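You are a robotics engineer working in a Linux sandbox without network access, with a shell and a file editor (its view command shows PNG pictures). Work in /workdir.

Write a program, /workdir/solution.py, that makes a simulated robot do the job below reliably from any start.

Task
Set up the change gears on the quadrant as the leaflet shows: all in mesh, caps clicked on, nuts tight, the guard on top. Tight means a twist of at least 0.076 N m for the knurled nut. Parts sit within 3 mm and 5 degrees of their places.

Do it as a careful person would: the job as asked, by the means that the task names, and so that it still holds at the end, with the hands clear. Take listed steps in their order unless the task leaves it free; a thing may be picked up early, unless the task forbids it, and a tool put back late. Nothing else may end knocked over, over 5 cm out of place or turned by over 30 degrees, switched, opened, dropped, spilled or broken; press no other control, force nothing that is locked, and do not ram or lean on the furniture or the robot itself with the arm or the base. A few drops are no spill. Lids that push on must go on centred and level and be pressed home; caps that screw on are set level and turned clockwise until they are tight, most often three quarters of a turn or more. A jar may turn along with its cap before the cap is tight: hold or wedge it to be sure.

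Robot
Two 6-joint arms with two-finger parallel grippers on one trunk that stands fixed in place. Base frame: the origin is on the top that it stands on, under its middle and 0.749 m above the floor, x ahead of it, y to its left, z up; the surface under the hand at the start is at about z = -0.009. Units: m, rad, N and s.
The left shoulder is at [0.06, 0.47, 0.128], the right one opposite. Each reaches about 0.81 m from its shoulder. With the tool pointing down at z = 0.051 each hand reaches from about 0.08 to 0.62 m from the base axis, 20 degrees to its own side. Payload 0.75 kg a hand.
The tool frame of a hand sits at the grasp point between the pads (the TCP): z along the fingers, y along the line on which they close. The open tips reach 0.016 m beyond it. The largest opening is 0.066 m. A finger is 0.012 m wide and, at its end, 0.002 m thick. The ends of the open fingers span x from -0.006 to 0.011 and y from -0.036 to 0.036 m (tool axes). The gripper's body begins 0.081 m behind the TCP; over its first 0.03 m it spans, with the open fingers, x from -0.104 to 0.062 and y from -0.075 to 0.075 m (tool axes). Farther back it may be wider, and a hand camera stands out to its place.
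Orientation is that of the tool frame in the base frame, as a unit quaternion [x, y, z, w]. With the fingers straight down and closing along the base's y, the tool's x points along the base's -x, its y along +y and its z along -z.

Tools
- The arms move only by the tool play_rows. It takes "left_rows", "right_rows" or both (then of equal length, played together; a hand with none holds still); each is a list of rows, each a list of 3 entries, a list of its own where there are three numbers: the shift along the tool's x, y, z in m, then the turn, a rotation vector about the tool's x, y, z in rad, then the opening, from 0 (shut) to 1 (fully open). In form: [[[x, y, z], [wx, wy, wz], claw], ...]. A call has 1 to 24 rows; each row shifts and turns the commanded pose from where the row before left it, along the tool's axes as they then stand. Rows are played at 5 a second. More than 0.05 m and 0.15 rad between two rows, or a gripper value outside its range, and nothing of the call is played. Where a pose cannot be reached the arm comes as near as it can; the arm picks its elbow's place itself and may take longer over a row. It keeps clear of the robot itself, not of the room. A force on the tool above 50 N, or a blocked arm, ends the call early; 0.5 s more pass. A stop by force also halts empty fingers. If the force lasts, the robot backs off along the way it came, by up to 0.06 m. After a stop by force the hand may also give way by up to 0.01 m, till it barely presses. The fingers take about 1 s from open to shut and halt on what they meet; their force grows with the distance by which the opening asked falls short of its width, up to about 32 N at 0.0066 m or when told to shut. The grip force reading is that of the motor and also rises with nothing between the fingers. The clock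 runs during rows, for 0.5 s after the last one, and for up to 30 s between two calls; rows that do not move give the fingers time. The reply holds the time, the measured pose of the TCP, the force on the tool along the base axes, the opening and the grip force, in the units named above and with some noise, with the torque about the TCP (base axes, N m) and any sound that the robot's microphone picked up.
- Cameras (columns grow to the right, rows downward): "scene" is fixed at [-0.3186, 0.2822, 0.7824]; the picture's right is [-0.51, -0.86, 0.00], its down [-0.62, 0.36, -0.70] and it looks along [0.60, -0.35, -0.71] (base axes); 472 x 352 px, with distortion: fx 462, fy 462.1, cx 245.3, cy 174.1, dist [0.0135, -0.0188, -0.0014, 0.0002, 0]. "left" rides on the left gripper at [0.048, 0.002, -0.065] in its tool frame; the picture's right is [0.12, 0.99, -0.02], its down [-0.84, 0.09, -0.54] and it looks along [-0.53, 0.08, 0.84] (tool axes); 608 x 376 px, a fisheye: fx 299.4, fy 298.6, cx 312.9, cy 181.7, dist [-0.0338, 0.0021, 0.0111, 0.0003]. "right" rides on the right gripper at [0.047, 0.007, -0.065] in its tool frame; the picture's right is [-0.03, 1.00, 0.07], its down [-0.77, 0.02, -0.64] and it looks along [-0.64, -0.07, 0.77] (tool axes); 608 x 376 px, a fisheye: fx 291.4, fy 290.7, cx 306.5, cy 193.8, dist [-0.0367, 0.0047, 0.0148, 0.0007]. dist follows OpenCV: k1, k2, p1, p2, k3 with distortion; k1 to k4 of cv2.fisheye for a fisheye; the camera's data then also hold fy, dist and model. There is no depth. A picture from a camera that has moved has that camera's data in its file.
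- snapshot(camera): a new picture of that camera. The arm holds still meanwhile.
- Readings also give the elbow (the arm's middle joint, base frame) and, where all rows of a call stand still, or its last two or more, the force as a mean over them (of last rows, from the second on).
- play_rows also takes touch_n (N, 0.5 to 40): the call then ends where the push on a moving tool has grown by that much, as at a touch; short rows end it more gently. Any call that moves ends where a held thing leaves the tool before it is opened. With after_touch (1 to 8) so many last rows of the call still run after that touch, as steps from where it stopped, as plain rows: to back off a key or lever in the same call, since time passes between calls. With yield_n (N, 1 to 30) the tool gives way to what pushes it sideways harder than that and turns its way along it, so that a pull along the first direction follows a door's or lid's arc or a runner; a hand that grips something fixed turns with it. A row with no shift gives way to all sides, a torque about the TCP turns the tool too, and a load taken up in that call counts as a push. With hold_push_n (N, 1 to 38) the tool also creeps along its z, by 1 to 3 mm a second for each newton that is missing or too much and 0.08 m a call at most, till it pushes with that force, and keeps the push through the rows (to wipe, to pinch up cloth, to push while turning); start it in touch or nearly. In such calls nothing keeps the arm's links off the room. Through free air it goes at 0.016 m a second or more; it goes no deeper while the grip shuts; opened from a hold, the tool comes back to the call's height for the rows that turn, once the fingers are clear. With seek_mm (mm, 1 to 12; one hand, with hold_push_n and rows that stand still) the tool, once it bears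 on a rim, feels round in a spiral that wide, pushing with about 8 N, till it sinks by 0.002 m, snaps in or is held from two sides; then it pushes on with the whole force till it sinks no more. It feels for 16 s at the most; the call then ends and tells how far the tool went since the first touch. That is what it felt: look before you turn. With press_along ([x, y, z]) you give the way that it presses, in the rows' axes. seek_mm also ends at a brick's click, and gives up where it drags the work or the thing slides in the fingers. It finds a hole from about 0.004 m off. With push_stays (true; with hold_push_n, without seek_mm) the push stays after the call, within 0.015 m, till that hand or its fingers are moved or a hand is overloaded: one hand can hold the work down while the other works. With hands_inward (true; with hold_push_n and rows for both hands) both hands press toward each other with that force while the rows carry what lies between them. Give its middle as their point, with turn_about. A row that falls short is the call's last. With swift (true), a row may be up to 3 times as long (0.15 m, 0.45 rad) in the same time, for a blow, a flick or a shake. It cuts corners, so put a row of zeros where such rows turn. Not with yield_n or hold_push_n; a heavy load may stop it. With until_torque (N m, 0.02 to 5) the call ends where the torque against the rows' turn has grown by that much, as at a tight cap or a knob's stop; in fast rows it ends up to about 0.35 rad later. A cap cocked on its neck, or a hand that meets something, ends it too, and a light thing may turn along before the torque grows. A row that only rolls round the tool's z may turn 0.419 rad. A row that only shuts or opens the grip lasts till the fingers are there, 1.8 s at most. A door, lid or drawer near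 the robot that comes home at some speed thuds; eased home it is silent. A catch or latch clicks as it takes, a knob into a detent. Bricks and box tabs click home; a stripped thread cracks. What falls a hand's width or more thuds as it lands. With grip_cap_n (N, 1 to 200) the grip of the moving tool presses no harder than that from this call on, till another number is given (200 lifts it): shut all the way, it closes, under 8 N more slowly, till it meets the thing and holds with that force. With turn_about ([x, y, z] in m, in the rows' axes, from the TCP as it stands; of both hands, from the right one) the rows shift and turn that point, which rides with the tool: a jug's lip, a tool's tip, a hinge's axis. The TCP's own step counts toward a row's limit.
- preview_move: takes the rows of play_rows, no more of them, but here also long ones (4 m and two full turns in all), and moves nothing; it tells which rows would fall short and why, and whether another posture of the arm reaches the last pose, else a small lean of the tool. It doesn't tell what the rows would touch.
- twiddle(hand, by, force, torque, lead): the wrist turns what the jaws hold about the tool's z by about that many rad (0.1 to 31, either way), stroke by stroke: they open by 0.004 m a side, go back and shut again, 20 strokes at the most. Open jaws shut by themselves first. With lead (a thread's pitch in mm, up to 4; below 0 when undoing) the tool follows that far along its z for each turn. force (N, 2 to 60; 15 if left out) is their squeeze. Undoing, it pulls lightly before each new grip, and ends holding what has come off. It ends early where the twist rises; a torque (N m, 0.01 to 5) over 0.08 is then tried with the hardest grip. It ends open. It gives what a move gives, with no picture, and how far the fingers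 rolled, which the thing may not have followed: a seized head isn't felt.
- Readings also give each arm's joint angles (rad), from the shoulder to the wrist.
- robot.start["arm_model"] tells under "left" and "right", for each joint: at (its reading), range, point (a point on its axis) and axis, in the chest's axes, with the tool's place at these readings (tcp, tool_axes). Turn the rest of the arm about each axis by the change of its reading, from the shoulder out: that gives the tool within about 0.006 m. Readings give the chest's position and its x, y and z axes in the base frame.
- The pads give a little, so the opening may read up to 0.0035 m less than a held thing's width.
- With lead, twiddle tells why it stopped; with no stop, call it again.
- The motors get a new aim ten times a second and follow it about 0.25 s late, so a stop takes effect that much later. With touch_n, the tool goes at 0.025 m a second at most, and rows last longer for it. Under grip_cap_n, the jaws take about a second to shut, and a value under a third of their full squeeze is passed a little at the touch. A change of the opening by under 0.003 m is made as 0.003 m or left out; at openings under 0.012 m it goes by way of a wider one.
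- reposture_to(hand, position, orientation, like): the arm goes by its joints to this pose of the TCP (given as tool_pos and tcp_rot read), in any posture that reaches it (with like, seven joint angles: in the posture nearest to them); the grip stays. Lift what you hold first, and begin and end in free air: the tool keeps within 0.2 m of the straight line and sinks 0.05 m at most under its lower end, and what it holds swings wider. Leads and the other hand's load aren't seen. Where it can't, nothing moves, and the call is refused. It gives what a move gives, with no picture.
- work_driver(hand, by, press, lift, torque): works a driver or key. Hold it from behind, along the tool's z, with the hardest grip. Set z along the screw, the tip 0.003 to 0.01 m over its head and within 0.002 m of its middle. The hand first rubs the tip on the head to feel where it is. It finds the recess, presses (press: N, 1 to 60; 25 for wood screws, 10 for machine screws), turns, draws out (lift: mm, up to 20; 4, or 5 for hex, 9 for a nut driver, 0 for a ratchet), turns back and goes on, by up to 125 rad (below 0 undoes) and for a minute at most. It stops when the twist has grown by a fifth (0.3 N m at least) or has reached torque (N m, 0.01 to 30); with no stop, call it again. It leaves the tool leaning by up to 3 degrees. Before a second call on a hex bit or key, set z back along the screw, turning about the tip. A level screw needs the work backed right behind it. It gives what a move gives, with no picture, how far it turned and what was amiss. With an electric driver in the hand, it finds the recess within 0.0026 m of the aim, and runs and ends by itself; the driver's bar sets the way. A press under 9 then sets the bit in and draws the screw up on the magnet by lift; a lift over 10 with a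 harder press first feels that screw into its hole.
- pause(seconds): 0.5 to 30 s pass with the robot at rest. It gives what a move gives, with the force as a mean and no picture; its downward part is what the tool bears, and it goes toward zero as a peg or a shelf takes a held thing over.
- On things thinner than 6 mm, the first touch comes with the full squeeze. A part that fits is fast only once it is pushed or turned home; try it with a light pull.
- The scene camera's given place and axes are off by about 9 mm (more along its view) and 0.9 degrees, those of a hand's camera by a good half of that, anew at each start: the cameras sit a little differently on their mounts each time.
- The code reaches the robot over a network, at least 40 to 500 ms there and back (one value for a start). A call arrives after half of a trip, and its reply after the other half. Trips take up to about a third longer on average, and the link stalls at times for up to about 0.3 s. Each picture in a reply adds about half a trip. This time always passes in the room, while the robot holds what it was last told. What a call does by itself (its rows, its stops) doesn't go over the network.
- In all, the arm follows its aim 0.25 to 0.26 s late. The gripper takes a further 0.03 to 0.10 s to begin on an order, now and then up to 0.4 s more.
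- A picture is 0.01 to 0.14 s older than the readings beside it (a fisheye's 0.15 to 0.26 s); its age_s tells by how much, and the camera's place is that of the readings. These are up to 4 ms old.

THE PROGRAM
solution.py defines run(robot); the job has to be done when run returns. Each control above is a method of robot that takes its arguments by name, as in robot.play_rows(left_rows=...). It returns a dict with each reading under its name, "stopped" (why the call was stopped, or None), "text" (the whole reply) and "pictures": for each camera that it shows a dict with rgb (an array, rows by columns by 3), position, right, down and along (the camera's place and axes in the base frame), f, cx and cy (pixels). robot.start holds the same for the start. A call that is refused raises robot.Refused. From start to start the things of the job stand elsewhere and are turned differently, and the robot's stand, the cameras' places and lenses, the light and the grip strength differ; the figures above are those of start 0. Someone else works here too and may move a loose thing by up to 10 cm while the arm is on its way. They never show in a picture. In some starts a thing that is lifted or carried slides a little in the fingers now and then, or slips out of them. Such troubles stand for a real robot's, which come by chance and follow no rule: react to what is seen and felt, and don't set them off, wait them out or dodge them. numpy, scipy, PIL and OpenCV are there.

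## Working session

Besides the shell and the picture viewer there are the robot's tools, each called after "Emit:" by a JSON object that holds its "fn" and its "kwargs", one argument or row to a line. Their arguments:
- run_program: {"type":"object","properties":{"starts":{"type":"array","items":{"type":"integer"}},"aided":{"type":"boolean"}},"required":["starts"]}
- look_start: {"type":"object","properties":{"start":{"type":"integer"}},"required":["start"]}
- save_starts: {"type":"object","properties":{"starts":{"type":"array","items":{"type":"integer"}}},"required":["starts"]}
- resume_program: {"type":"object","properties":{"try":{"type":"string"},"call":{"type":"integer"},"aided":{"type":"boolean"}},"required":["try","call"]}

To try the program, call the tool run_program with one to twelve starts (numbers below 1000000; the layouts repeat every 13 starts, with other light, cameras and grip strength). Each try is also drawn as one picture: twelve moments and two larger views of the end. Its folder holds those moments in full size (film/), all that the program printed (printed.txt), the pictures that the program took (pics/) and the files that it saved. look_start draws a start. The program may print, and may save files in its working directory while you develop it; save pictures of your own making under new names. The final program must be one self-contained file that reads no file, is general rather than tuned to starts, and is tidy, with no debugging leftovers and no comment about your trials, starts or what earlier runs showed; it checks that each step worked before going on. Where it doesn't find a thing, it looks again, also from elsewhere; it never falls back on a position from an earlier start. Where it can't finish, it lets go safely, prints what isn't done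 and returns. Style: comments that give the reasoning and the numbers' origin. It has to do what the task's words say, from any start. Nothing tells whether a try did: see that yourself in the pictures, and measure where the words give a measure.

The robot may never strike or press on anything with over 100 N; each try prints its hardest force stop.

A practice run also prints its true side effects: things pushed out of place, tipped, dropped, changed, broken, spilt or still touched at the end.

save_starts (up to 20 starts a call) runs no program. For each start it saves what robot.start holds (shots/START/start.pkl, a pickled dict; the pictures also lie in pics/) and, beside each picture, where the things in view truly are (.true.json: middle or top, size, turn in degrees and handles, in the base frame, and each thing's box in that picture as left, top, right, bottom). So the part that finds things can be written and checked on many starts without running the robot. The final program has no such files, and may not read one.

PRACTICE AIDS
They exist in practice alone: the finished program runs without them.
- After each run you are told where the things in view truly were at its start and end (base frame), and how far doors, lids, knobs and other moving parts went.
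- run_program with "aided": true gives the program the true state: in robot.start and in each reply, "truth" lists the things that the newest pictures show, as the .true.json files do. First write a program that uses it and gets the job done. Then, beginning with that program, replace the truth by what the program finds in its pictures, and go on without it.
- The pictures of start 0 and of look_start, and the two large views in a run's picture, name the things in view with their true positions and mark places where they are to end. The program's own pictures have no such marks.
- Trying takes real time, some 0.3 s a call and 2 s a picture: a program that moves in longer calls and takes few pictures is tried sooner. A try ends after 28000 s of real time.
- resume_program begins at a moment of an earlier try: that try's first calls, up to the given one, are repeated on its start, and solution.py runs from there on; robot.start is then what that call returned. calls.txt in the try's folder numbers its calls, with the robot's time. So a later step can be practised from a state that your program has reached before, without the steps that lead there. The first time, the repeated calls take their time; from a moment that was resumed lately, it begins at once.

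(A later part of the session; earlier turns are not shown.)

```bash
cd /workdir && ls && wc -l src/* dev/* && cat src/10_geometry.py src/20_pictures.py
```

```text
__pycache__
d.py
dev
mk
pics
rep.py
runs
shots
solution.py
src
start0
tr
u.py
v
      151 src/10_geometry.py
      118 src/20_pictures.py
      162 src/30_shapes.py
      115 src/35_parts.py
      130 src/40_bench.py
      190 src/50_calibration.py
      258 src/60_finding.py
      163 src/70_arm.py
      163 src/80_workshop.py
       60 src/85_plans.py
      251 src/90_handling.py
      247 src/95_job.py
       48 dev/ba.py
    24752 dev/ba4.pkl
       38 dev/base0.py
       70 dev/base1.py
       28 dev/cam.py
       64 dev/fing.py
        8 dev/full.py
       21 dev/geo1.py
       51 dev/harness.py
       34 dev/kfit.py
       35 dev/kin.py
    57323 dev/m0.pkl
   119746 dev/m1.pkl
    68048 dev/m5.pkl
    86641 dev/m9.pkl
       80 dev/parts7.pkl
        1 dev/plates.pkl
       53 dev/sfm.py
   359049 total
import collections
import copy
import functools
import itertools

import cv2
import numpy as np
from scipy.linalg import block_diag
from scipy.ndimage import gaussian_filter1d
from scipy.spatial import ConvexHull
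from scipy.spatial.transform import Rotation

MM = 0.001
DEG = np.pi / 180


class Trouble(Exception):
    """A step did not work; the message tells what was seen or felt."""


# ------------------------------------------------------------------------------------------------
# Poses (4 x 4 matrices) and the arms' nominal kinematics
# ------------------------------------------------------------------------------------------------

inv = np.linalg.inv
norm = np.linalg.norm


def shift(x=0.0, y=0.0, z=0.0):
    pose = np.eye(4)
    pose[:3, 3] = x, y, z
    return pose


def turn(x=0.0, y=0.0, z=0.0):
    """The pose that turns by this rotation vector."""
    pose = np.eye(4)
    pose[:3, :3] = cv2.Rodrigues(np.array([x, y, z], float))[0]
    return pose


def rotvec(pose):
    return Rotation.from_matrix(pose[:3, :3]).as_rotvec()


def nudged(pose, step):
    """The pose shifted by step[:3] and turned about its own origin by step[3:] (outer axes)."""
    out = turn(*step[3:]) @ pose
    out[:3, 3] = pose[:3, 3] + step[:3]
    return out


def step_between(old, new):
    """The step for which nudged(old, step) is new."""
    return np.r_[new[:3, 3] - old[:3, 3], rotvec(new[:3, :3] @ old[:3, :3].T)]


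def apply(pose, points):
    return np.asarray(points, float) @ pose[:3, :3].T + pose[:3, 3]


def motion_of(levers):
    """How points at these levers from a pose's origin move with each entry of a step (n, 3, 6)."""
    turning = np.cross(np.eye(3)[None], levers[:, None]).transpose(0, 2, 1)
    return np.concatenate([np.broadcast_to(np.eye(3), turning.shape), turning], 2)


def raised(pose, height):
    return shift(z=height) @ pose


def swung(pose, axis, angle):
    """A pose turned about the z axis of another."""
    return axis @ turn(z=angle) @ inv(axis) @ pose


def wrap(angle, period=2 * np.pi):
    return (angle + period / 2) % period - period / 2


def bearing(vector):
    return np.arctan2(vector[1], vector[0])


def yaw_of(pose):
    return bearing(pose[:, 0])


def tilt_of(pose):
    return np.arccos(np.clip(pose[2, 2], -1, 1))


# A hand with this turn points down, with its camera behind it (toward -x) and looking along +x.
DOWN = turn(y=np.pi)

# Link lengths from the joints' points in robot.start["arm_model"]. The upper arm is cranked: the
# line from shoulder to elbow leads the shoulder's reading by CRANK.
UPPER_ARM, CRANK, FOREARM, WRIST_TO_TCP = 0.30585, 0.19595, 0.3, 0.19974
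SIDE = {"left": -1, "right": 1}


def shoulder(side):
    return np.array([0.06, -0.47 * SIDE[side], 0.128])


def elbow_pose(side, q):
    return (shift(*shoulder(side)) @ turn(z=SIDE[side] * q[0]) @ turn(y=q[1] + CRANK)
            @ shift(z=UPPER_ARM) @ turn(y=q[2] - CRANK))


def forward(side, q):
    """The TCP's pose at these angles of waist, shoulder, elbow, forearm roll, wrist and roll."""
    sense = SIDE[side]
    return (elbow_pose(side, q) @ shift(z=FOREARM) @ turn(z=sense * q[3]) @ turn(y=q[4])
            @ turn(z=sense * q[5]) @ shift(z=WRIST_TO_TCP))


def inverse(side, pose):
    """The elbow-up joint angles for a pose of the TCP; out of reach, those of a stretched arm."""
    sense = SIDE[side]
    wrist = pose[:3, 3] - pose[:3, 2] * WRIST_TO_TCP - shoulder(side)
    cosine = (wrist @ wrist - UPPER_ARM ** 2 - FOREARM ** 2) / (2 * UPPER_ARM * FOREARM)
    bend = np.arccos(np.clip(cosine, -1, 1))
    lean = (np.arctan2(norm(wrist[:2]), wrist[2])
            - np.arctan2(FOREARM * np.sin(bend), UPPER_ARM + FOREARM * np.cos(bend)))
    rest = (turn(z=bearing(wrist)) @ turn(y=lean + bend)).T @ pose
    return np.array([sense * bearing(wrist), lean - CRANK, bend + CRANK,
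                     sense * bearing(rest[:, 2]), tilt_of(rest),
                     sense * np.arctan2(rest[2, 1], -rest[2, 0])])


def jacobian(function, x):
    """The steps of a pose-valued function for a unit change in each entry of x (6, n)."""
    here = function(x)
    return np.array([step_between(here, function(x + d)) for d in np.eye(len(x)) * 1e-5]).T / 1e-5


def read_joints(side, reply):
    """Joint angles from a reply. They are rounded to 1 mrad (0.5 mm at the hand), so they are
    sharpened with the places of TCP and elbow, which are read to 0.1 mm."""
    q = np.delete(np.array(reply[side + "_joint angles"], float), 2)
    read = shift(*reply[side + "_tool_pos"])
    read[:3, :3] = Rotation.from_quat(reply[side + "_tcp_rot"]).as_matrix()
    rows = np.vstack([jacobian(lambda x: forward(side, x), q),
                      jacobian(lambda x: elbow_pose(side, x), q)[:3], np.eye(6)])
    gaps = np.r_[step_between(forward(side, q), read),
                 reply[side + "_elbow"] - elbow_pose(side, q)[:3, 3], np.zeros(6)]
    noise = np.repeat([1e-4, 7e-4, 1e-4, 4e-4, 4e-4], 3)
    return q + np.linalg.lstsq(rows / noise[:, None], gaps / noise, rcond=None)[0]




# ------------------------------------------------------------------------------------------------
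# Pictures
# ------------------------------------------------------------------------------------------------

LENS_RIM = 299  # px from the optical centre; the fisheyes' pictures are black from 305 px on


def blur(image, sigma):
    return cv2.GaussianBlur(np.asarray(image, np.float32), (0, 0), sigma)


def sample(image, pixels, how=cv2.INTER_LINEAR):
    """The image's values at a two-dimensional array of (column, row) pairs; zero outside it."""
    return cv2.remap(image, np.ascontiguousarray(pixels, np.float32), None, how)


def doubled(vectors):
    """Unit vectors of twice the angle: the same for an edge whichever of its sides is lighter."""
    angle = 2 * bearing(vectors.T)
    return np.c_[np.cos(angle), np.sin(angle)]


def edge_field(rgb, sigma, faint):
    """The doubled normal of the edge at each pixel, shortened to half at a faint contrast."""
    image = blur(rgb, sigma)
    dx, dy = (cv2.Sobel(image, -1, *order, scale=1 / 8) for order in ((1, 0), (0, 1)))
    cos, sin = (cv2.transform(a, np.ones((1, 3)) / 3) for a in (dx * dx - dy * dy, 2 * dx * dy))
    length = cv2.magnitude(cos, sin) + faint ** 2
    return cv2.merge([cos / length, sin / length])


def smooth_rows(table):
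    return cv2.GaussianBlur(table, (9, 1), 2)


class Picture:
    """A picture of a hand camera. pose is the camera's, with x right, y down and z ahead."""

    def __init__(self, data):
        self.rgb = np.asarray(data["rgb"], np.uint8)
        self.focal = np.array([data["f"], data["fy"]])
        self.centre = np.array([data["cx"], data["cy"]])
        self.warp = np.r_[data["dist"][::-1], 1.0]
        left, _, right = np.linalg.svd(np.transpose([data["right"], data["down"], data["along"]]))
        self.pose = shift(*data["position"])
        self.pose[:3, :3] = left @ right
        self.clear = None  # 1 where a pixel shows the room, not the hand or the lens's rim

    @property
    def eye(self):
        return self.pose[:3, 3]

    def edges(self):
        return edge_field(self.rgb, 0.8, 5)

    def project(self, points):
        seen = (points - self.eye) @ self.pose[:3, :3]
        aside = np.hypot(seen[..., 0], seen[..., 1]) + 1e-12
        angle = np.arctan2(aside, seen[..., 2])
        gain = angle * np.polyval(self.warp, np.minimum(angle, 1.4) ** 2) / aside
        return seen[..., :2] * gain[..., None] * self.focal + self.centre

    def flow(self, points):
        """How the pixels of points move as these move along x, y and z (n, 2, 3)."""
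        moved = self.project(points[:, None] + np.eye(3) * 1e-6)
        return (moved - self.project(points)[:, None]).transpose(0, 2, 1) / 1e-6

    def rays(self, pixels):
        flat = (pixels - self.centre) / self.focal
        radius = norm(flat, axis=-1, keepdims=True) + 1e-12
        table = np.linspace(0, 1.5, 600)
        angle = np.interp(radius, table * np.polyval(self.warp, table ** 2), table)
        local = np.concatenate([flat * np.sin(angle) / radius, np.cos(angle)], -1)
        return local @ self.pose[:3, :3].T

    def on_bench(self, pixels):
        rays = self.rays(pixels)
        return self.eye - rays * self.eye[2] / rays[..., 2:]

    def in_lens(self, pixels, margin=0):
        size = self.rgb.shape[1::-1]
        return ((norm(pixels - self.centre, axis=-1) < LENS_RIM - margin)
                & (pixels >= margin).all(-1) & (pixels < np.subtract(size, margin + 1)).all(-1))

    def mask_without(self, things):
        """1 for the pixels whose view none of these things blocks (traced at every fourth)."""
        rows, columns = self.rgb.shape[:2]
        pixels = np.dstack(np.meshgrid(np.arange(1.5, columns, 4), np.arange(1.5, rows, 4)))
        far = self.eye + self.rays(pixels).reshape(-1, 3)
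        free = self.in_lens(pixels)
        for thing in things:
            free &= ~thing.hides(self.eye, far).reshape(free.shape)
        free = cv2.erode(np.uint8(free), np.ones((3, 3)))
        return cv2.resize(free, (columns, rows), interpolation=cv2.INTER_NEAREST)

    def find_edges(self, points, normals, reach):
        """Looks up to reach pixels to both sides of each point's edge. Gives the pixels of the
        likeliest true edges and their contrast in grey levels a pixel (0 where there is none)."""
        if not len(points):
            return np.zeros((0, 2)), np.zeros(0)
        offsets = np.arange(-reach - 1, reach + 1.1, 0.25)
        pixels = self.project(points)
        across = pixels[:, None] + normals[:, None] * offsets[:, None]
        along = (normals[:, ::-1] * [-1, 1])[:, None]
        rgb = np.float32(self.rgb)
        colours = sum(sample(rgb, across + along * a, cv2.INTER_CUBIC) for a in (-1, 0, 1)) / 3
        slope = norm(smooth_rows(np.diff(colours, axis=1)), axis=2) * 4 / np.sqrt(3)
        before, here, after = slope[:, :-2], slope[:, 1:-1], slope[:, 2:]
        offsets = offsets[1:-2] + 0.125 + 0.125 * (after - before) / (
            abs(2 * here - before - after) + 1e-6)
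        contrast = here * (here > before) * (here >= after) * (abs(offsets) < reach)
        best = (np.arange(len(points)),
                (contrast / (contrast + 25) * np.exp(-(offsets / reach) ** 2)).argmax(1))
        found = np.where(contrast[best] > 0, offsets[best], 0)
        return pixels + normals * found[:, None], contrast[best]
```

```bash
cd /workdir && cat src/30_shapes.py src/35_parts.py
```

```text
# ------------------------------------------------------------------------------------------------
# Shapes: solids that hide what lies behind them, and the edges by which a camera knows them
# ------------------------------------------------------------------------------------------------

GRAZE = 0.15 * MM  # a line of sight may cut this deep into a solid, so that none hides its own edges


def path(corners, closed=True, spacing=1.0, trim=0.0):
    """Samples along straight edges between corners (in mm), as rows of point and direction."""
    corners = np.array(corners, float)
    ends = np.roll(corners, -1, 0) if closed else corners[1:]
    rows = []
    for start, end in zip(corners, ends):
        length = norm(end - start)
        count = max(1, round((length - 2 * trim) / spacing))
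        along = trim + (np.arange(count) + 0.5) * (length - 2 * trim) / count
        way = (end - start) / length
        rows += [np.r_[(start + way * a) * MM, way] for a in along]
    return np.array(rows)


def circle(diameter, z, x=0.0, y=0.0, span=(0.0, 2 * np.pi), spacing=1.0):
    count = max(3, round((span[1] - span[0]) * diameter / 2 / spacing))
    angle = span[0] + (np.arange(count) + 0.5) * (span[1] - span[0]) / count
    outward = np.c_[np.cos(angle), np.sin(angle), np.zeros(count)]
    return np.c_[([x, y, z] + outward * diameter / 2) * MM, np.cross([0, 0, 1], outward)]


class Block:
    """A convex solid, given by its corners in mm."""

    def __init__(self, corners):
        self.faces = np.unique(ConvexHull(np.array(corners) * MM).equations.round(9), axis=0)

    def hides(self, eye, points):
        outside = self.faces[:, :3] @ eye + self.faces[:, 3] + GRAZE
        rate = (points - eye) @ self.faces[:, :3].T + 1e-15
        crossing = -outside / rate
        return np.where(rate < 0, crossing, 0).max(1) < np.where(rate > 0, crossing, 1).min(1)

    def flanks(self, eye):
        return np.zeros((0, 6))


class Ring:
    """An upright tube, or with no bore a cylinder; diameters and heights in mm."""

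    def __init__(self, bore, diameter, low, high, x=0.0, y=0.0, outlined=True):
        self.inner, self.outer = bore / 2 * MM, diameter / 2 * MM
        self.levels, self.middle = np.array([low, high]) * MM, np.array([x, y]) * MM
        self.outlined = outlined

    def hides(self, eye, points):
        start, way = eye[:2] - self.middle, points - eye + 1e-12
        ends = np.sort((self.levels + [GRAZE, -GRAZE] - eye[2]) / way[:, 2:], 1).clip(0, 1)
        closest = np.clip(-way[:, :2] @ start / (way[:, :2] ** 2).sum(1), *ends.T)
        radii = norm(start + np.c_[ends, closest][..., None] * way[:, None, :2], axis=2)
        return ((ends[:, 0] < ends[:, 1]) & (radii.min(1) < self.outer - GRAZE)
                & (radii.max(1) > self.inner + GRAZE))

    def flanks(self, eye):
        """The two upright lines along which the wall turns away from the eye."""
        toward = eye[:2] - self.middle
        heights = np.arange(self.levels[0] + MM, self.levels[1] - 0.5 * MM, MM)
        if not self.outlined or norm(toward) < 2 * self.outer:
            return np.zeros((0, 6))
        angles = bearing(toward) + np.array([1, -1]) * np.arccos(self.outer / norm(toward))
        feet = self.middle + self.outer * np.c_[np.cos(angles), np.sin(angles)]
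        return np.array([[*foot, z, 0, 0, 1] for foot in feet for z in heights]).reshape(-1, 6)


class Shape:
    def __init__(self, solids, edges):
        self.solids, self.edges = solids, np.vstack(edges)


class Thing:
    """A shape at a pose; size is the factor by which it is larger than the shape's figures."""

    def __init__(self, shape, pose, size=1.0):
        self.shape, self.pose, self.size = shape, pose, size

    def point(self, local):
        return apply(self.pose, np.asarray(local) * self.size)

    def local(self, points):
        return (points - self.pose[:3, 3]) @ self.pose[:3, :3] / self.size

    def hides(self, eye, points):
        eye, points = self.local(eye), self.local(points)
        return np.any([solid.hides(eye, points) for solid in self.shape.solids], 0)

    def outline(self, picture, others=()):
        """The points of its edges that the picture shows, and the edges' normals in the picture."""
        eye = self.local(picture.eye)
        edges = np.vstack([self.shape.edges] + [solid.flanks(eye) for solid in self.shape.solids])
        points = self.point(edges[:, :3])
        pixels = picture.project(points)
        along = picture.project(self.point(edges[:, :3] + 1e-5 * edges[:, 3:])) - pixels
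        seen = picture.in_lens(pixels, 3)
        for thing in {self, *others}:
            seen[seen] = ~thing.hides(picture.eye, points[seen])
        normals = along[:, ::-1] * [-1, 1] / (norm(along, axis=1, keepdims=True) + 1e-12)
        return points[seen], normals[seen]


class Edges:
    """The edges of a thing, each paired with the likeliest edge of a picture within reach px."""

    def __init__(self, picture, thing, others, reach):
        self.picture, self.thing = picture, thing
        points, self.normals = thing.outline(picture, others)
        self.local = thing.local(points)
        self.pixels, contrast = picture.find_edges(points, self.normals, reach)
        # Grain and noise reach about 4 grey levels a pixel.
        self.weight = contrast ** 2 / (contrast ** 2 + 6 ** 2)

    def points(self):
        return self.thing.point(self.local)

    def misses(self):
        return ((self.picture.project(self.points()) - self.pixels) * self.normals).sum(1)

    def sums(self, motion, tolerance):
        """The normal equations for unknowns that move the points so against the camera."""
        rows = self.normals[:, None] @ self.picture.flow(self.points()) @ motion
        return robust_sums(self.misses()[:, None], rows, tolerance, self.weight)

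    def agreement(self):
        """For each point, from 0 to 1, how well the picture bears its edge out."""
        return self.weight * np.exp(-self.misses() ** 2)


def robust_sums(misses, rows, tolerance, weight=1.0):
    """The normal equations' matrix and vector for misses (n, k) that change by rows (n, k, m).
    Misses beyond the tolerance count less and less (Geman-McClure)."""
    weight = weight / (tolerance + (misses ** 2).sum(1) / tolerance)
    rows = (rows * weight[:, None, None]).reshape(-1, rows.shape[2])
    return rows.T @ rows, rows.T @ (misses * weight[:, None]).ravel()


# The fingers in the tool frame, fitted to their silhouettes in the hand cameras: x, the distance
# outward from the pad, and z, in mm.
PAD_X, TIP_Z = 4 * MM, 16 * MM
FINGER_OUTLINE = [(16.8, 18.5, -22), (9.4, 1.5, 16), (9.4, 0, 16), (-0.6, 0, 16), (-22.8, 6.1, -45)]
FINGER_BLADE = FINGER_OUTLINE + [(20, 4, -36), (20, 25, -36), (-22.8, 28, -45)]
FINGER_ROOT = [(x, out, z) for x, z in [(20, -36), (28, -43), (30, -52), (24, -62), (-30, -62),
                                        (-20, -38)] for out in (5, 28)]


def fingers(gap):
    """The shape of the hand at this opening."""
    solids = [Block([(x, y, z) for x in (-45, 22) for y in (-80, 80) for z in (-62, -80)])]
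    edges = []
    for sense in (1, -1):
        blade, root, line = ((np.array(corners) + [0, gap / 2 / MM, 0]) * [1, sense, 1]
                             for corners in (FINGER_BLADE, FINGER_ROOT, FINGER_OUTLINE))
        solids += [Block(blade), Block(root)]
        edges += [path(line[i:i + 2][::sense], False, 2.5, 1.5) for i in (0, 2, 3)]
    return Shape(solids, edges)


# ------------------------------------------------------------------------------------------------
# The parts, in mm as measured in close pictures. A set may be some percent larger or smaller as a
# whole; that factor is taken from the quadrant. A part's origin is the middle of its underside,
# and its x axis runs through its key or keyway.
# ------------------------------------------------------------------------------------------------

MODULE = 1.5                            # a wheel's diameter is (teeth + 2) times this
WHEEL_HEIGHT = 10
BORE, KEYWAY_WIDTH, KEYWAY_REACH = 14.4, 5.2, 9.45
BARREL, FLANGE_HEIGHT, SLEEVE_HEIGHT = 13.9, 3, 24
KEY_WIDTH, KEY_REACH, KEY_TOP = 4, 9, 21


class Kind(Shape):
    """The shape of a loose part. face holds the edges of its top that show from afar. hold is
    the diameter by which it is gripped, at what height, and how far below that the tips reach."""

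    def __init__(self, name, solids, edges, face, hold, teeth=0):
        super().__init__(solids, edges)
        self.name, self.face, self.teeth = name, face, teeth
        self.width, self.waist, self.bite = np.array(hold) * MM
        rings = [solid for solid in solids if isinstance(solid, Ring)]
        self.height = max(ring.levels[1] for ring in rings)
        self.radius = max(self.width / 2, *(ring.outer for ring in rings))


def keyway():
    side = KEYWAY_WIDTH / 2
    mouth = np.sqrt(BORE ** 2 / 4 - side ** 2)
    corners = [(mouth, -side), (KEYWAY_REACH, -side), (KEYWAY_REACH, side), (mouth, side)]
    return path([(x, y, WHEEL_HEIGHT) for x, y in corners], False, 0.5, 0.3)


def keyed_bore():
    gap = np.arcsin(KEYWAY_WIDTH / BORE)
    return [keyway()] + [circle(BORE, z, span=(gap, 2 * np.pi - gap), spacing=spacing)
                         for z, spacing in ((9.6, 0.7), (0.3, 1.5))]


def toothing(teeth):
    """The outline of a wheel's teeth; one of them is in line with the keyway."""
    pitch = teeth * MODULE / 2
    flank = [(-1.9, 1.35), (0, 0.95), (1.5, 0.3)]    # beyond the pitch circle, half the thickness
    tooth = [(pitch + out, sense * half, WHEEL_HEIGHT) for sense in (-1, 1)
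             for out, half in flank[::-sense]]
    return path(np.vstack([apply(turn(z=2 * np.pi * k / teeth), tooth) for k in range(teeth)]),
                spacing=1.4)


def wheel(colour, teeth):
    pitch = teeth * MODULE
    return Kind(f"{colour} wheel", [Ring(BORE, pitch, 0, WHEEL_HEIGHT, outlined=False)],
                [*keyed_bore(), toothing(teeth)],
                [circle(BORE, WHEEL_HEIGHT), circle(pitch - 0.5, WHEEL_HEIGHT)],
                (pitch + 2 * MODULE, 6.3, 3.7), teeth)


def rounded_rectangle(width, length, radius, z):
    corners = np.array([(1, 1), (-1, 1), (-1, -1), (1, -1)]) * [width / 2 - radius,
                                                                length / 2 - radius]
    edges = []
    for k in range(4):
        out = turn(z=k * np.pi / 2)[:2, 0] * radius
        edges += [circle(2 * radius, z, *corners[k], (k * np.pi / 2, (k + 1) * np.pi / 2), 3),
                  path([(*(corners[i] + out), z) for i in (k - 1, k)], False, 3)]
    return np.vstack(edges)


def key_top():
    corners = [(BARREL / 2, -1), (KEY_REACH, -1), (KEY_REACH, 1), (BARREL / 2, 1)]
    return [(x, y * KEY_WIDTH / 2, KEY_TOP) for x, y in corners]


def key_edges():
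    uprights = [path([(x, y, FLANGE_HEIGHT), (x, y, z)], False) for x, y, z in key_top()[1:3]]
    return np.vstack([path(key_top(), False, 0.5, 0.3), *uprights])


BLACK, RED, GOLD = wheel("black", 24), wheel("red", 30), wheel("gold", 18)
GREEN, SILVER, BLUE = wheel("green", 38), wheel("silver", 20), wheel("blue", 36)
COLLAR = Kind("collar", [Ring(BORE, 24, 0, 9.6)],
              [*keyed_bore(), circle(23.8, 9.5), circle(23.8, 0.4)],
              [circle(BORE, 10), circle(24, 10)], (24, 6.3, 3.7))
SLEEVE = Kind("sleeve", [Ring(8.8, BARREL, 0, 23.5), Ring(8.8, 21, 0, FLANGE_HEIGHT),
                         Block(key_top() + [(x, y, 0) for x, y, _ in key_top()])],
              [circle(8.5, 23.4, spacing=0.5), circle(13.1, 23.6, spacing=0.7), circle(20.7, 2.9)],
              [circle(8.6, 23.3), circle(13.4, 23.3)], (BARREL, 15.5, 8.5))
CAP = Kind("cap", [Ring(0, 19, 0, 10), Ring(0, 17, 10, 11)], [circle(19.1, 9.5), circle(19, 0.2)],
           [circle(19.1, 10)], (19, 6.5, 3.7))
NUT = Kind("nut", [Ring(7.5, 26, 11, 20.1), Ring(7.5, 18, 0, 11)],
           [circle(6.7, 20, spacing=0.5), circle(25, 20.7), circle(26, 11.2)],
           [circle(6.8, 20.3), circle(25.3, 20.3)], (26, 16, 9))

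POST_Y, POST_TOP, PIN_TOP = 110, 64, 77
SHEET = rounded_rectangle(72, 242, 12, 2)
GUARD = Kind("guard", [Ring(0, 26, 17, 26.2), Ring(0, 23, 26.2, 28), Ring(0, 10, 3, 17)],
             [circle(26, 26.2), circle(26, 17), SHEET], [circle(26, 26.5)], (26, 21.5, 9))

STOCK = {SLEEVE: 4, BLACK: 1, RED: 1, GOLD: 1, GREEN: 1, SILVER: 1, BLUE: 1, COLLAR: 2, CAP: 2,
         NUT: 2, GUARD: 1}

# The quadrant: its y axis runs along it, from the leadscrew's end to the spindle's, which is on
# the left as one reads its lettering. The studs zigzag by 24 degrees, half a millimetre farther
# apart than the wheels' pitch circles need.
PLATE_WIDTH, PLATE_LENGTH, PLATE_TOP = 104, 256, 14
STUDS = [(-8.5, 62.0), (8.1, 24.75), (-9.1, -14.0), (8.1, -52.65)]
STUD_TOPS = [45, 46, 46, 45]
RIM = rounded_rectangle(PLATE_WIDTH, PLATE_LENGTH, 14, 12.6)
QUADRANT = Shape(
    [Block(list(itertools.product((-50, 50), (-122, 122), (0, 12.6))))]
    + [Ring(0, 13.8, PLATE_TOP, POST_TOP, 0, y) for y in (POST_Y, -POST_Y)]
    + [Ring(0, 8, PLATE_TOP, top, *stud, outlined=False) for stud, top in zip(STUDS, STUD_TOPS)],
    [RIM] + [circle(13.8, PLATE_TOP, 0, y) for y in (POST_Y, -POST_Y)])
```

```bash
cd /workdir && cat src/70_arm.py src/80_workshop.py
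```

```text
# ------------------------------------------------------------------------------------------------
# Moving an arm
# ------------------------------------------------------------------------------------------------

FULL_GAP = 0.066
FAST, GENTLE, SLOW = 0.03, 0.015, 0.004     # m a row; a row lasts 0.2 s
TURN_LEVER = 0.24                           # a turn counts as a shift at this radius
# The joints' ranges, less room for the motors to lead them; an elbow that is straighter than this
# follows its aim poorly.
JOINT_LOW = np.array([-2.9, -1.7, 0.5, -0.8, 0.35, -2.85])
JOINT_HIGH = np.array([2.9, 1.17, 3.0, 0.8, 2.15, 2.85])


def lag(q, sense):
    """By how much the joints come to rest off their aims after running in this sense (1 or -1
    each): they sag and they stick, the shoulder the more the farther out the hand is."""
    lever = UPPER_ARM * np.sin(q[1] + CRANK) + FOREARM * np.sin(q[1] + q[2])
    sag = np.array([0, 41 * lever - 5, 5.5, 0, 3.4, 0])
    friction = np.array([2.6, 23 * lever + 2, 7, 3, 3.7, 3])
    return (sag - sense * friction) / 1000


class Arm:
    """One arm. q are its joints' readings and aim is what its motors were last told."""

    def __init__(self, robot, side):
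        self.robot, self.side = robot, side
        self.calibration = Calibration(side, robot.start)
        self.play = np.zeros(len(PLAY_SPREAD))
        self.heard = ""
        self.note(robot.start)
        # At the start the hand is told to point straight down and has sagged at the shoulder.
        sagged = np.clip(self.q[[1, 2, 4]].sum() - np.pi, 0, 0.03)
        self.aim = inverse(side, shift(*forward(side, self.q - sagged * np.array(
            [0, 0.65, 0.1, 0, 0.25, 0]))[:3, 3]) @ DOWN)
        self.bias = np.zeros(6)
        self.opening = FULL_GAP
        self.load = self.grip = None    # the part in the hand, and its pose in the tool frame

    def note(self, reply):
        self.q = read_joints(self.side, reply)
        self.gap = reply[self.side + "_finger_gap"]
        self.heard += str(reply.get("heard", ""))
        self.reply = reply

    @property
    def pose(self):
        return self.calibration.hand(self.q, self.play)

    def joints(self, pose):
        return self.calibration.joints(pose, self.play)

    def reaches(self, pose):
        q = self.joints(pose)
        return bool(np.all((JOINT_LOW < q) & (q < JOINT_HIGH)))

    def rows(self, aims, start):
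        poses = [forward(self.side, q) for q in (start, *aims)]
        steps = [inv(old) @ new for old, new in zip(poses, poses[1:])]
        return {self.side + "_rows": [[step[:3, 3].tolist(), rotvec(step).tolist(),
                                       float(np.clip(self.opening / FULL_GAP, 0, 1))]
                                      for step in steps]}

    def run(self, aims, **options):
        """Tells the motors these aims, one a row."""
        for first in range(0, len(aims), 24):
            some = aims[first:first + 24]
            self.note(self.robot.play_rows(**self.rows(some, self.aim), **options))
            if self.reply["stopped"] or "out of reach" in self.reply["text"]:
                self.aim, self.bias = self.q, np.zeros(6)   # the robot goes on from where it stands
                raise Trouble(f"the {self.side} arm halted: {self.reply['stopped'] or 'out of reach'}")
            self.aim = some[-1]

    def way(self, start, end, shares):
        """Joint angles at these shares of a way that swings round the shoulder, and along which
        the hand's height and its distance from the shoulder change evenly."""
        ends = [forward(self.side, q)[:3, 3] - shoulder(self.side) for q in (start, end)]
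        first, last = np.array([(bearing(place), norm(place[:2]), place[2]) for place in ends])
        aims = []
        for share in shares:
            pose = forward(self.side, start + share * (end - start))
            angle, out, up = first + share * (last - first)
            pose[:3, 3] = shoulder(self.side) + [out * np.cos(angle), out * np.sin(angle), up]
            aims.append(inverse(self.side, pose))
        return aims

    def length(self, start, end):
        poses = [forward(self.side, q) for q in self.way(start, end, np.linspace(0, 1, 7))]
        steps = np.array([step_between(old, new) for old, new in zip(poses, poses[1:])])
        return 6 * (norm(steps.reshape(-1, 2, 3), axis=2) * [1, TURN_LEVER]).max()

    def glide(self, aim, stride, **options):
        """Leads the aim there, speeding up and slowing down over two rows, and lets the arm come
        to rest. Jerks would shift the play in its joints."""
        ramp = [0.25, 0.65] if stride > SLOW else []
        speeds = ramp + [1] * max(1, int(self.length(self.aim, aim) / stride + 1 - 2 * sum(ramp)))
        speeds += ramp[::-1] + [0]
        self.run(self.way(self.aim, aim, np.cumsum(speeds) / sum(speeds)), **options)

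    def move(self, pose, stride=FAST):
        """Moves the hand to a pose of the bench frame, or as near as what it touches lets it."""
        goal = self.joints(pose)
        self.glide(goal - lag(goal, np.clip((goal - self.q) / 0.012, -1, 1)) + self.bias, stride)

    def fly(self, pose, stride=FAST):
        """A move in free air. What the joints end up short is made up for in the next moves."""
        self.move(pose, stride)
        self.bias = np.clip(self.bias + 0.5 * (self.joints(pose) - self.q), -0.04, 0.04)

    def miss(self, pose):
        """The step that would bring the fingertips to where they are at this pose of the hand."""
        tips = shift(z=TIP_Z)
        return step_between(self.pose @ tips, pose @ tips)

    def settle(self, pose, aside=0.6 * MM, up=1.5 * MM, tries=7):
        """Moves slowly to a pose, and again while the sticky joints leave the hand off it."""
        bias = self.bias
        for count in range(tries):
            self.fly(pose, SLOW)
            miss = self.miss(pose)
            if norm(miss[:2]) < aside and abs(miss[2]) < up and norm(miss[3:]) < 0.8 * DEG:
                break
            if count and norm(miss[:3]) > 5 * MM:
                self.bias = bias
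                raise Trouble(f"the {self.side} hand stays {norm(miss[:3]) / MM:.0f} mm off its aim")
        say('  settle',count,miss*1000) #DEV

    def follow(self, poses, **options):
        """Leads the hand through poses, one a row."""
        goals = [self.joints(pose) for pose in poses]
        self.run([goal - lag(goal, 0) + self.bias for goal in goals], **options)

    def stir(self, pose, axis, radius, swing):
        """Leads the hand twice round a pose, and rocks it about the z axis of another pose. That
        frees the joints, and a part that bears on a rim drops in when it passes its place."""
        poses = []
        for row in range(1, 17):
            strength, phase = min(1, row / 3, max(0, 15 - row) / 4), row * np.pi / 3
            poses.append(shift(*strength * radius * np.array([np.cos(phase), np.sin(phase)]))
                         @ swung(pose, axis, strength * swing * np.sin(0.6 * phase)))
        self.follow(poses)

    def roll_to(self, angle):
        """Rolls the wrist alone, which may go 0.419 rad a row."""
        angles = np.linspace(self.aim[5], angle, int(abs(angle - self.aim[5]) / 0.4) + 2)
        self.run([np.r_[self.aim[:5], a] for a in (*angles[1:], angle)])

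    def has_room(self, poses):
        """Whether the robot would let the hand pass through these poses, clear of its own body."""
        stations = [self.aim] + [self.joints(pose) for pose in poses]
        aims = [aim for start, end in zip(stations, stations[1:]) for aim in self.way(
            start, end, np.linspace(0, 1, int(self.length(start, end) / 0.15) + 2)[1:])]
        return "short" not in self.robot.preview_move(**self.rows(aims, self.aim))["text"]

    def set_fingers(self, opening, **options):
        self.opening = opening
        self.run([self.aim] * 3, **options)

    def shoot(self):
        data = self.robot.snapshot(camera=self.side)["pictures"][self.side]
        return Shot(data, self.calibration, self.q, self.gap, self.play)


# ------------------------------------------------------------------------------------------------
# What stands where, and how the hands get about among it
# ------------------------------------------------------------------------------------------------

# Where the right hand looks from (x and y in cm) and which way (degrees); the left mirrors it.
# Together they see nearly all of the bench within reach from two sides or more.
SURVEY = [(44, -40, 30), (44, -48, 60), (36, -60, 90), (36, -48, 90), (36, -36, 90), (36, -32, 120),
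          (28, -12, 150), (8, -16, 180), (0, -20, 210), (12, -28, 90), (16, -12, 90), (40, -12, 60),
          (30, -4, 90), (38, -8, 30), (40, -18, 10), (27, -6, -10), (16, -16, 30), (4, -16, -30),
          (22, -33, -50), (36, -50, -120), (32, -56, -120), (36, -52, -60)]
SURVEY_HEIGHTS = 0.185, 0.15
# The robot's own post and its foot, the arms' feet and the plates under these, as columns.
OWN_COLUMNS = ([(0, 0, 0.035, 1), (0, 0, 0.058, 0.09)] + [(0.06, y, 0.085, 0.2) for y in (-0.47, 0.47)]
               + [(x, sense * y, 0.014, 0.015) for x in np.linspace(-0.1, 0.148, 17)
                  for y in np.linspace(0.372, 0.572, 14) for sense in (1, -1)])


def upright_hand(x, y, z, yaw):
    return shift(x, y, z) @ turn(z=yaw) @ DOWN


def rest_pose(side):
    return upright_hand(0.35, -0.53 * SIDE[side], 0.18, -0.2 * SIDE[side])


def hub_pose(side):
    """A pose in the open, where the hand can roll right round."""
    return upright_hand(0.27, -0.24 * SIDE[side], 0.15, 0.0)


def hand_balls(arm, gap):
    """Balls that fill the hand, as rows of their middle in the tool frame and their radius. The
    fingers are given by points on their faces, which taper as in FINGER_OUTLINE."""
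    finger = [(x, out, 16 - up, 0) for up in (0, 3, 6, 10, 14, 18, 23, 28, 34, 40, 47, 54, 62)
              for x in np.linspace(-1.2 - 0.36 * up, 10 + 0.2 * up, 5) for out in (0, 2 + 0.44 * up)]
    balls = [(x, sense * (gap / 2 / MM + out), z, radius)
             for x, out, z, radius in finger for sense in (1, -1)]
    balls += [(x, y, -101, 20) for x in (-88, -55, -20, 12, 45) for y in (-58, -20, 20, 58)]
    return np.vstack([np.array(balls) * MM, [*arm.calibration.mount[:3, 3], 24 * MM]])


def gaps_between(pose, balls, columns):
    """The sideways and the upward gap from each nearby column (x, y, radius, top) to each ball."""
    middles = apply(pose, balls[:, :3])
    columns = columns[norm(columns[:, :2] - pose[:2, 3], axis=1) - columns[:, 2] < 0.2]
    return (norm(middles[:, None, :2] - columns[:, :2], axis=2) - columns[:, 2] - balls[:, 3:],
            middles[:, 2:] - columns[:, 3] - balls[:, 3:])


def columns_of(thing):
    """Upright columns that enclose a thing, as rows of x, y, radius and top."""
    rings = [(*ring.middle, ring.levels[1], ring.outer) for ring in thing.shape.solids
             if isinstance(ring, Ring)]
    if thing.shape is QUADRANT:
        rings += [np.array([x, y, PLATE_TOP + 5 * (abs(x) > 30 and abs(y) > 110), 14]) * MM
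                  for x in np.linspace(-38, 38, 5) for y in np.linspace(-114, 114, 17)]
    elif thing.shape is GUARD:
        rings += [np.array([x, y, 3, 13]) * MM for x in (-24, 0, 24) for y in np.linspace(-109, 109, 15)]
    elif thing.shape.teeth:
        rings = [(0, 0, thing.shape.height, thing.shape.radius)]
    rings = np.array(rings)
    tops = thing.point(rings[:, :3])
    return np.c_[tops[:, :2], rings[:, 3] * thing.size, tops[:, 2]]


class Workshop:
    """The two arms and what is known of the bench."""

    def __init__(self, robot):
        self.arms = [Arm(robot, side) for side in SIDE]
        self.busy = None                    # the arm that is away from its rest
        self.loose, self.fitted = [], []
        self.shots = self.grain = self.quadrant = self.fixtures = None

    @property
    def size(self):
        return self.quadrant.size

    def tour(self, shoot):
        """Takes the survey's pictures, well above everything on the bench."""
        for arm in self.arms:
            arm.set_fingers(FULL_GAP)
            arm.fly(rest_pose(arm.side))
        shots = []
        for arm in self.arms:
            for (x, y, yaw), z in zip(SURVEY, itertools.cycle(SURVEY_HEIGHTS)):
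                pose = upright_hand(x / 100, y / 100 * SIDE[arm.side], z, yaw * DEG * SIDE[arm.side])
                if arm.has_room([pose]):
                    arm.fly(pose)
                    shots.append(shoot(arm))
            arm.fly(rest_pose(arm.side))
        return shots

    def survey(self):
        self.shots = self.tour(Arm.shoot)
        self.grain = map_bench(self.shots, FULL_GAP)
        self.interpret()

    def interpret(self):
        self.quadrant = find_quadrant(self.shots)
        self.fixtures = np.vstack([OWN_COLUMNS, columns_of(self.quadrant),
                                   [(x + 0.02, y, 0.02, z + 0.01) for x, y, z in find_leaflet(self.shots)]])
        self.loose = find_parts(self.shots, STOCK, self.size, self.is_free)

    def is_free(self, place):
        return np.all(norm(self.fixtures[:, :2] - place, axis=1) > self.fixtures[:, 2])

    def look(self, arm):
        """A new picture from a hand, which also corrects where the hand is held to be."""
        shot, held = arm.shoot(), [arm.load] if arm.load else []
        if arm.load:
            arm.load.pose = shot.hand.pose @ arm.grip
        shot.clear = shot.mask_without([shot.hand, self.quadrant, *held])
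        shot.doubt = shot.locate(self.grain, self.quadrant, [*self.fitted, *held])
        shot.clear = shot.mask_without([shot.hand])
        arm.play = shot.play
        if arm.load:
            arm.load.pose = shot.hand.pose @ arm.grip
        return shot

    def columns(self, but=None):
        return np.vstack([self.fixtures] + [columns_of(part) for part in self.loose + self.fitted
                                            if part is not but])

    def route(self, arm, start, end):
        """The stations of a way up, across and down that clears everything by 15 mm."""
        balls = hand_balls(arm, max(arm.gap, arm.opening))
        if arm.load:
            load = columns_of(Thing(arm.load.shape, np.eye(4), self.size))
            balls = np.vstack([balls, np.c_[apply(arm.grip, load[:, :3]), load[:, 2]]])
        level = [shift(z=max(start[2, 3], end[2, 3]) - pose[2, 3]) @ pose for pose in (start, end)]
        # Someone may have moved a part into the way; the tallest is 28 mm.
        columns = np.vstack([self.columns(arm.load), [*start[:2, 3], 2.0, 22 * MM]])
        rise = 0.0
        for q in arm.way(*map(arm.joints, level), np.linspace(0, 1, 50)):
            aside, up = gaps_between(arm.calibration.hand(q, arm.play), balls, columns)
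            # Tall things are passed by closely if need be; low ones are given a wide berth.
            rise = max(rise, 15 * MM - up[aside < np.where(up < -0.1, 0, 12 * MM)].min(initial=1))
        first, second = (shift(z=rise) @ pose for pose in level)
        return ([first] * int(first[2, 3] > start[2, 3] + 3 * MM) + [second]
                + [end] * int(second[2, 3] > end[2, 3] + 0.1 * MM))

    def travel(self, arm, pose):
        """Brings a hand to a pose in free air, once the other is out of the way."""
        if self.busy is not arm:
            self.park()
        self.busy = arm
        stations = self.route(arm, arm.pose, pose)
        if max(station[2, 3] for station in stations) > 0.22:
            hub = arm.joints(hub_pose(arm.side))[:5]
            before, after = (arm.calibration.hand(np.r_[hub, q[5]], arm.play)
                             for q in (arm.q, arm.joints(pose)))
            stations = [shift(z=min(0, 0.22 - station[2, 3])) @ station for station in
                        self.route(arm, arm.pose, before) + [after] + self.route(arm, after, pose)]
        for station in stations:
            arm.fly(station)

    def park(self):
        if self.busy:
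            self.travel(self.busy, rest_pose(self.busy.side))
        self.busy = None
```

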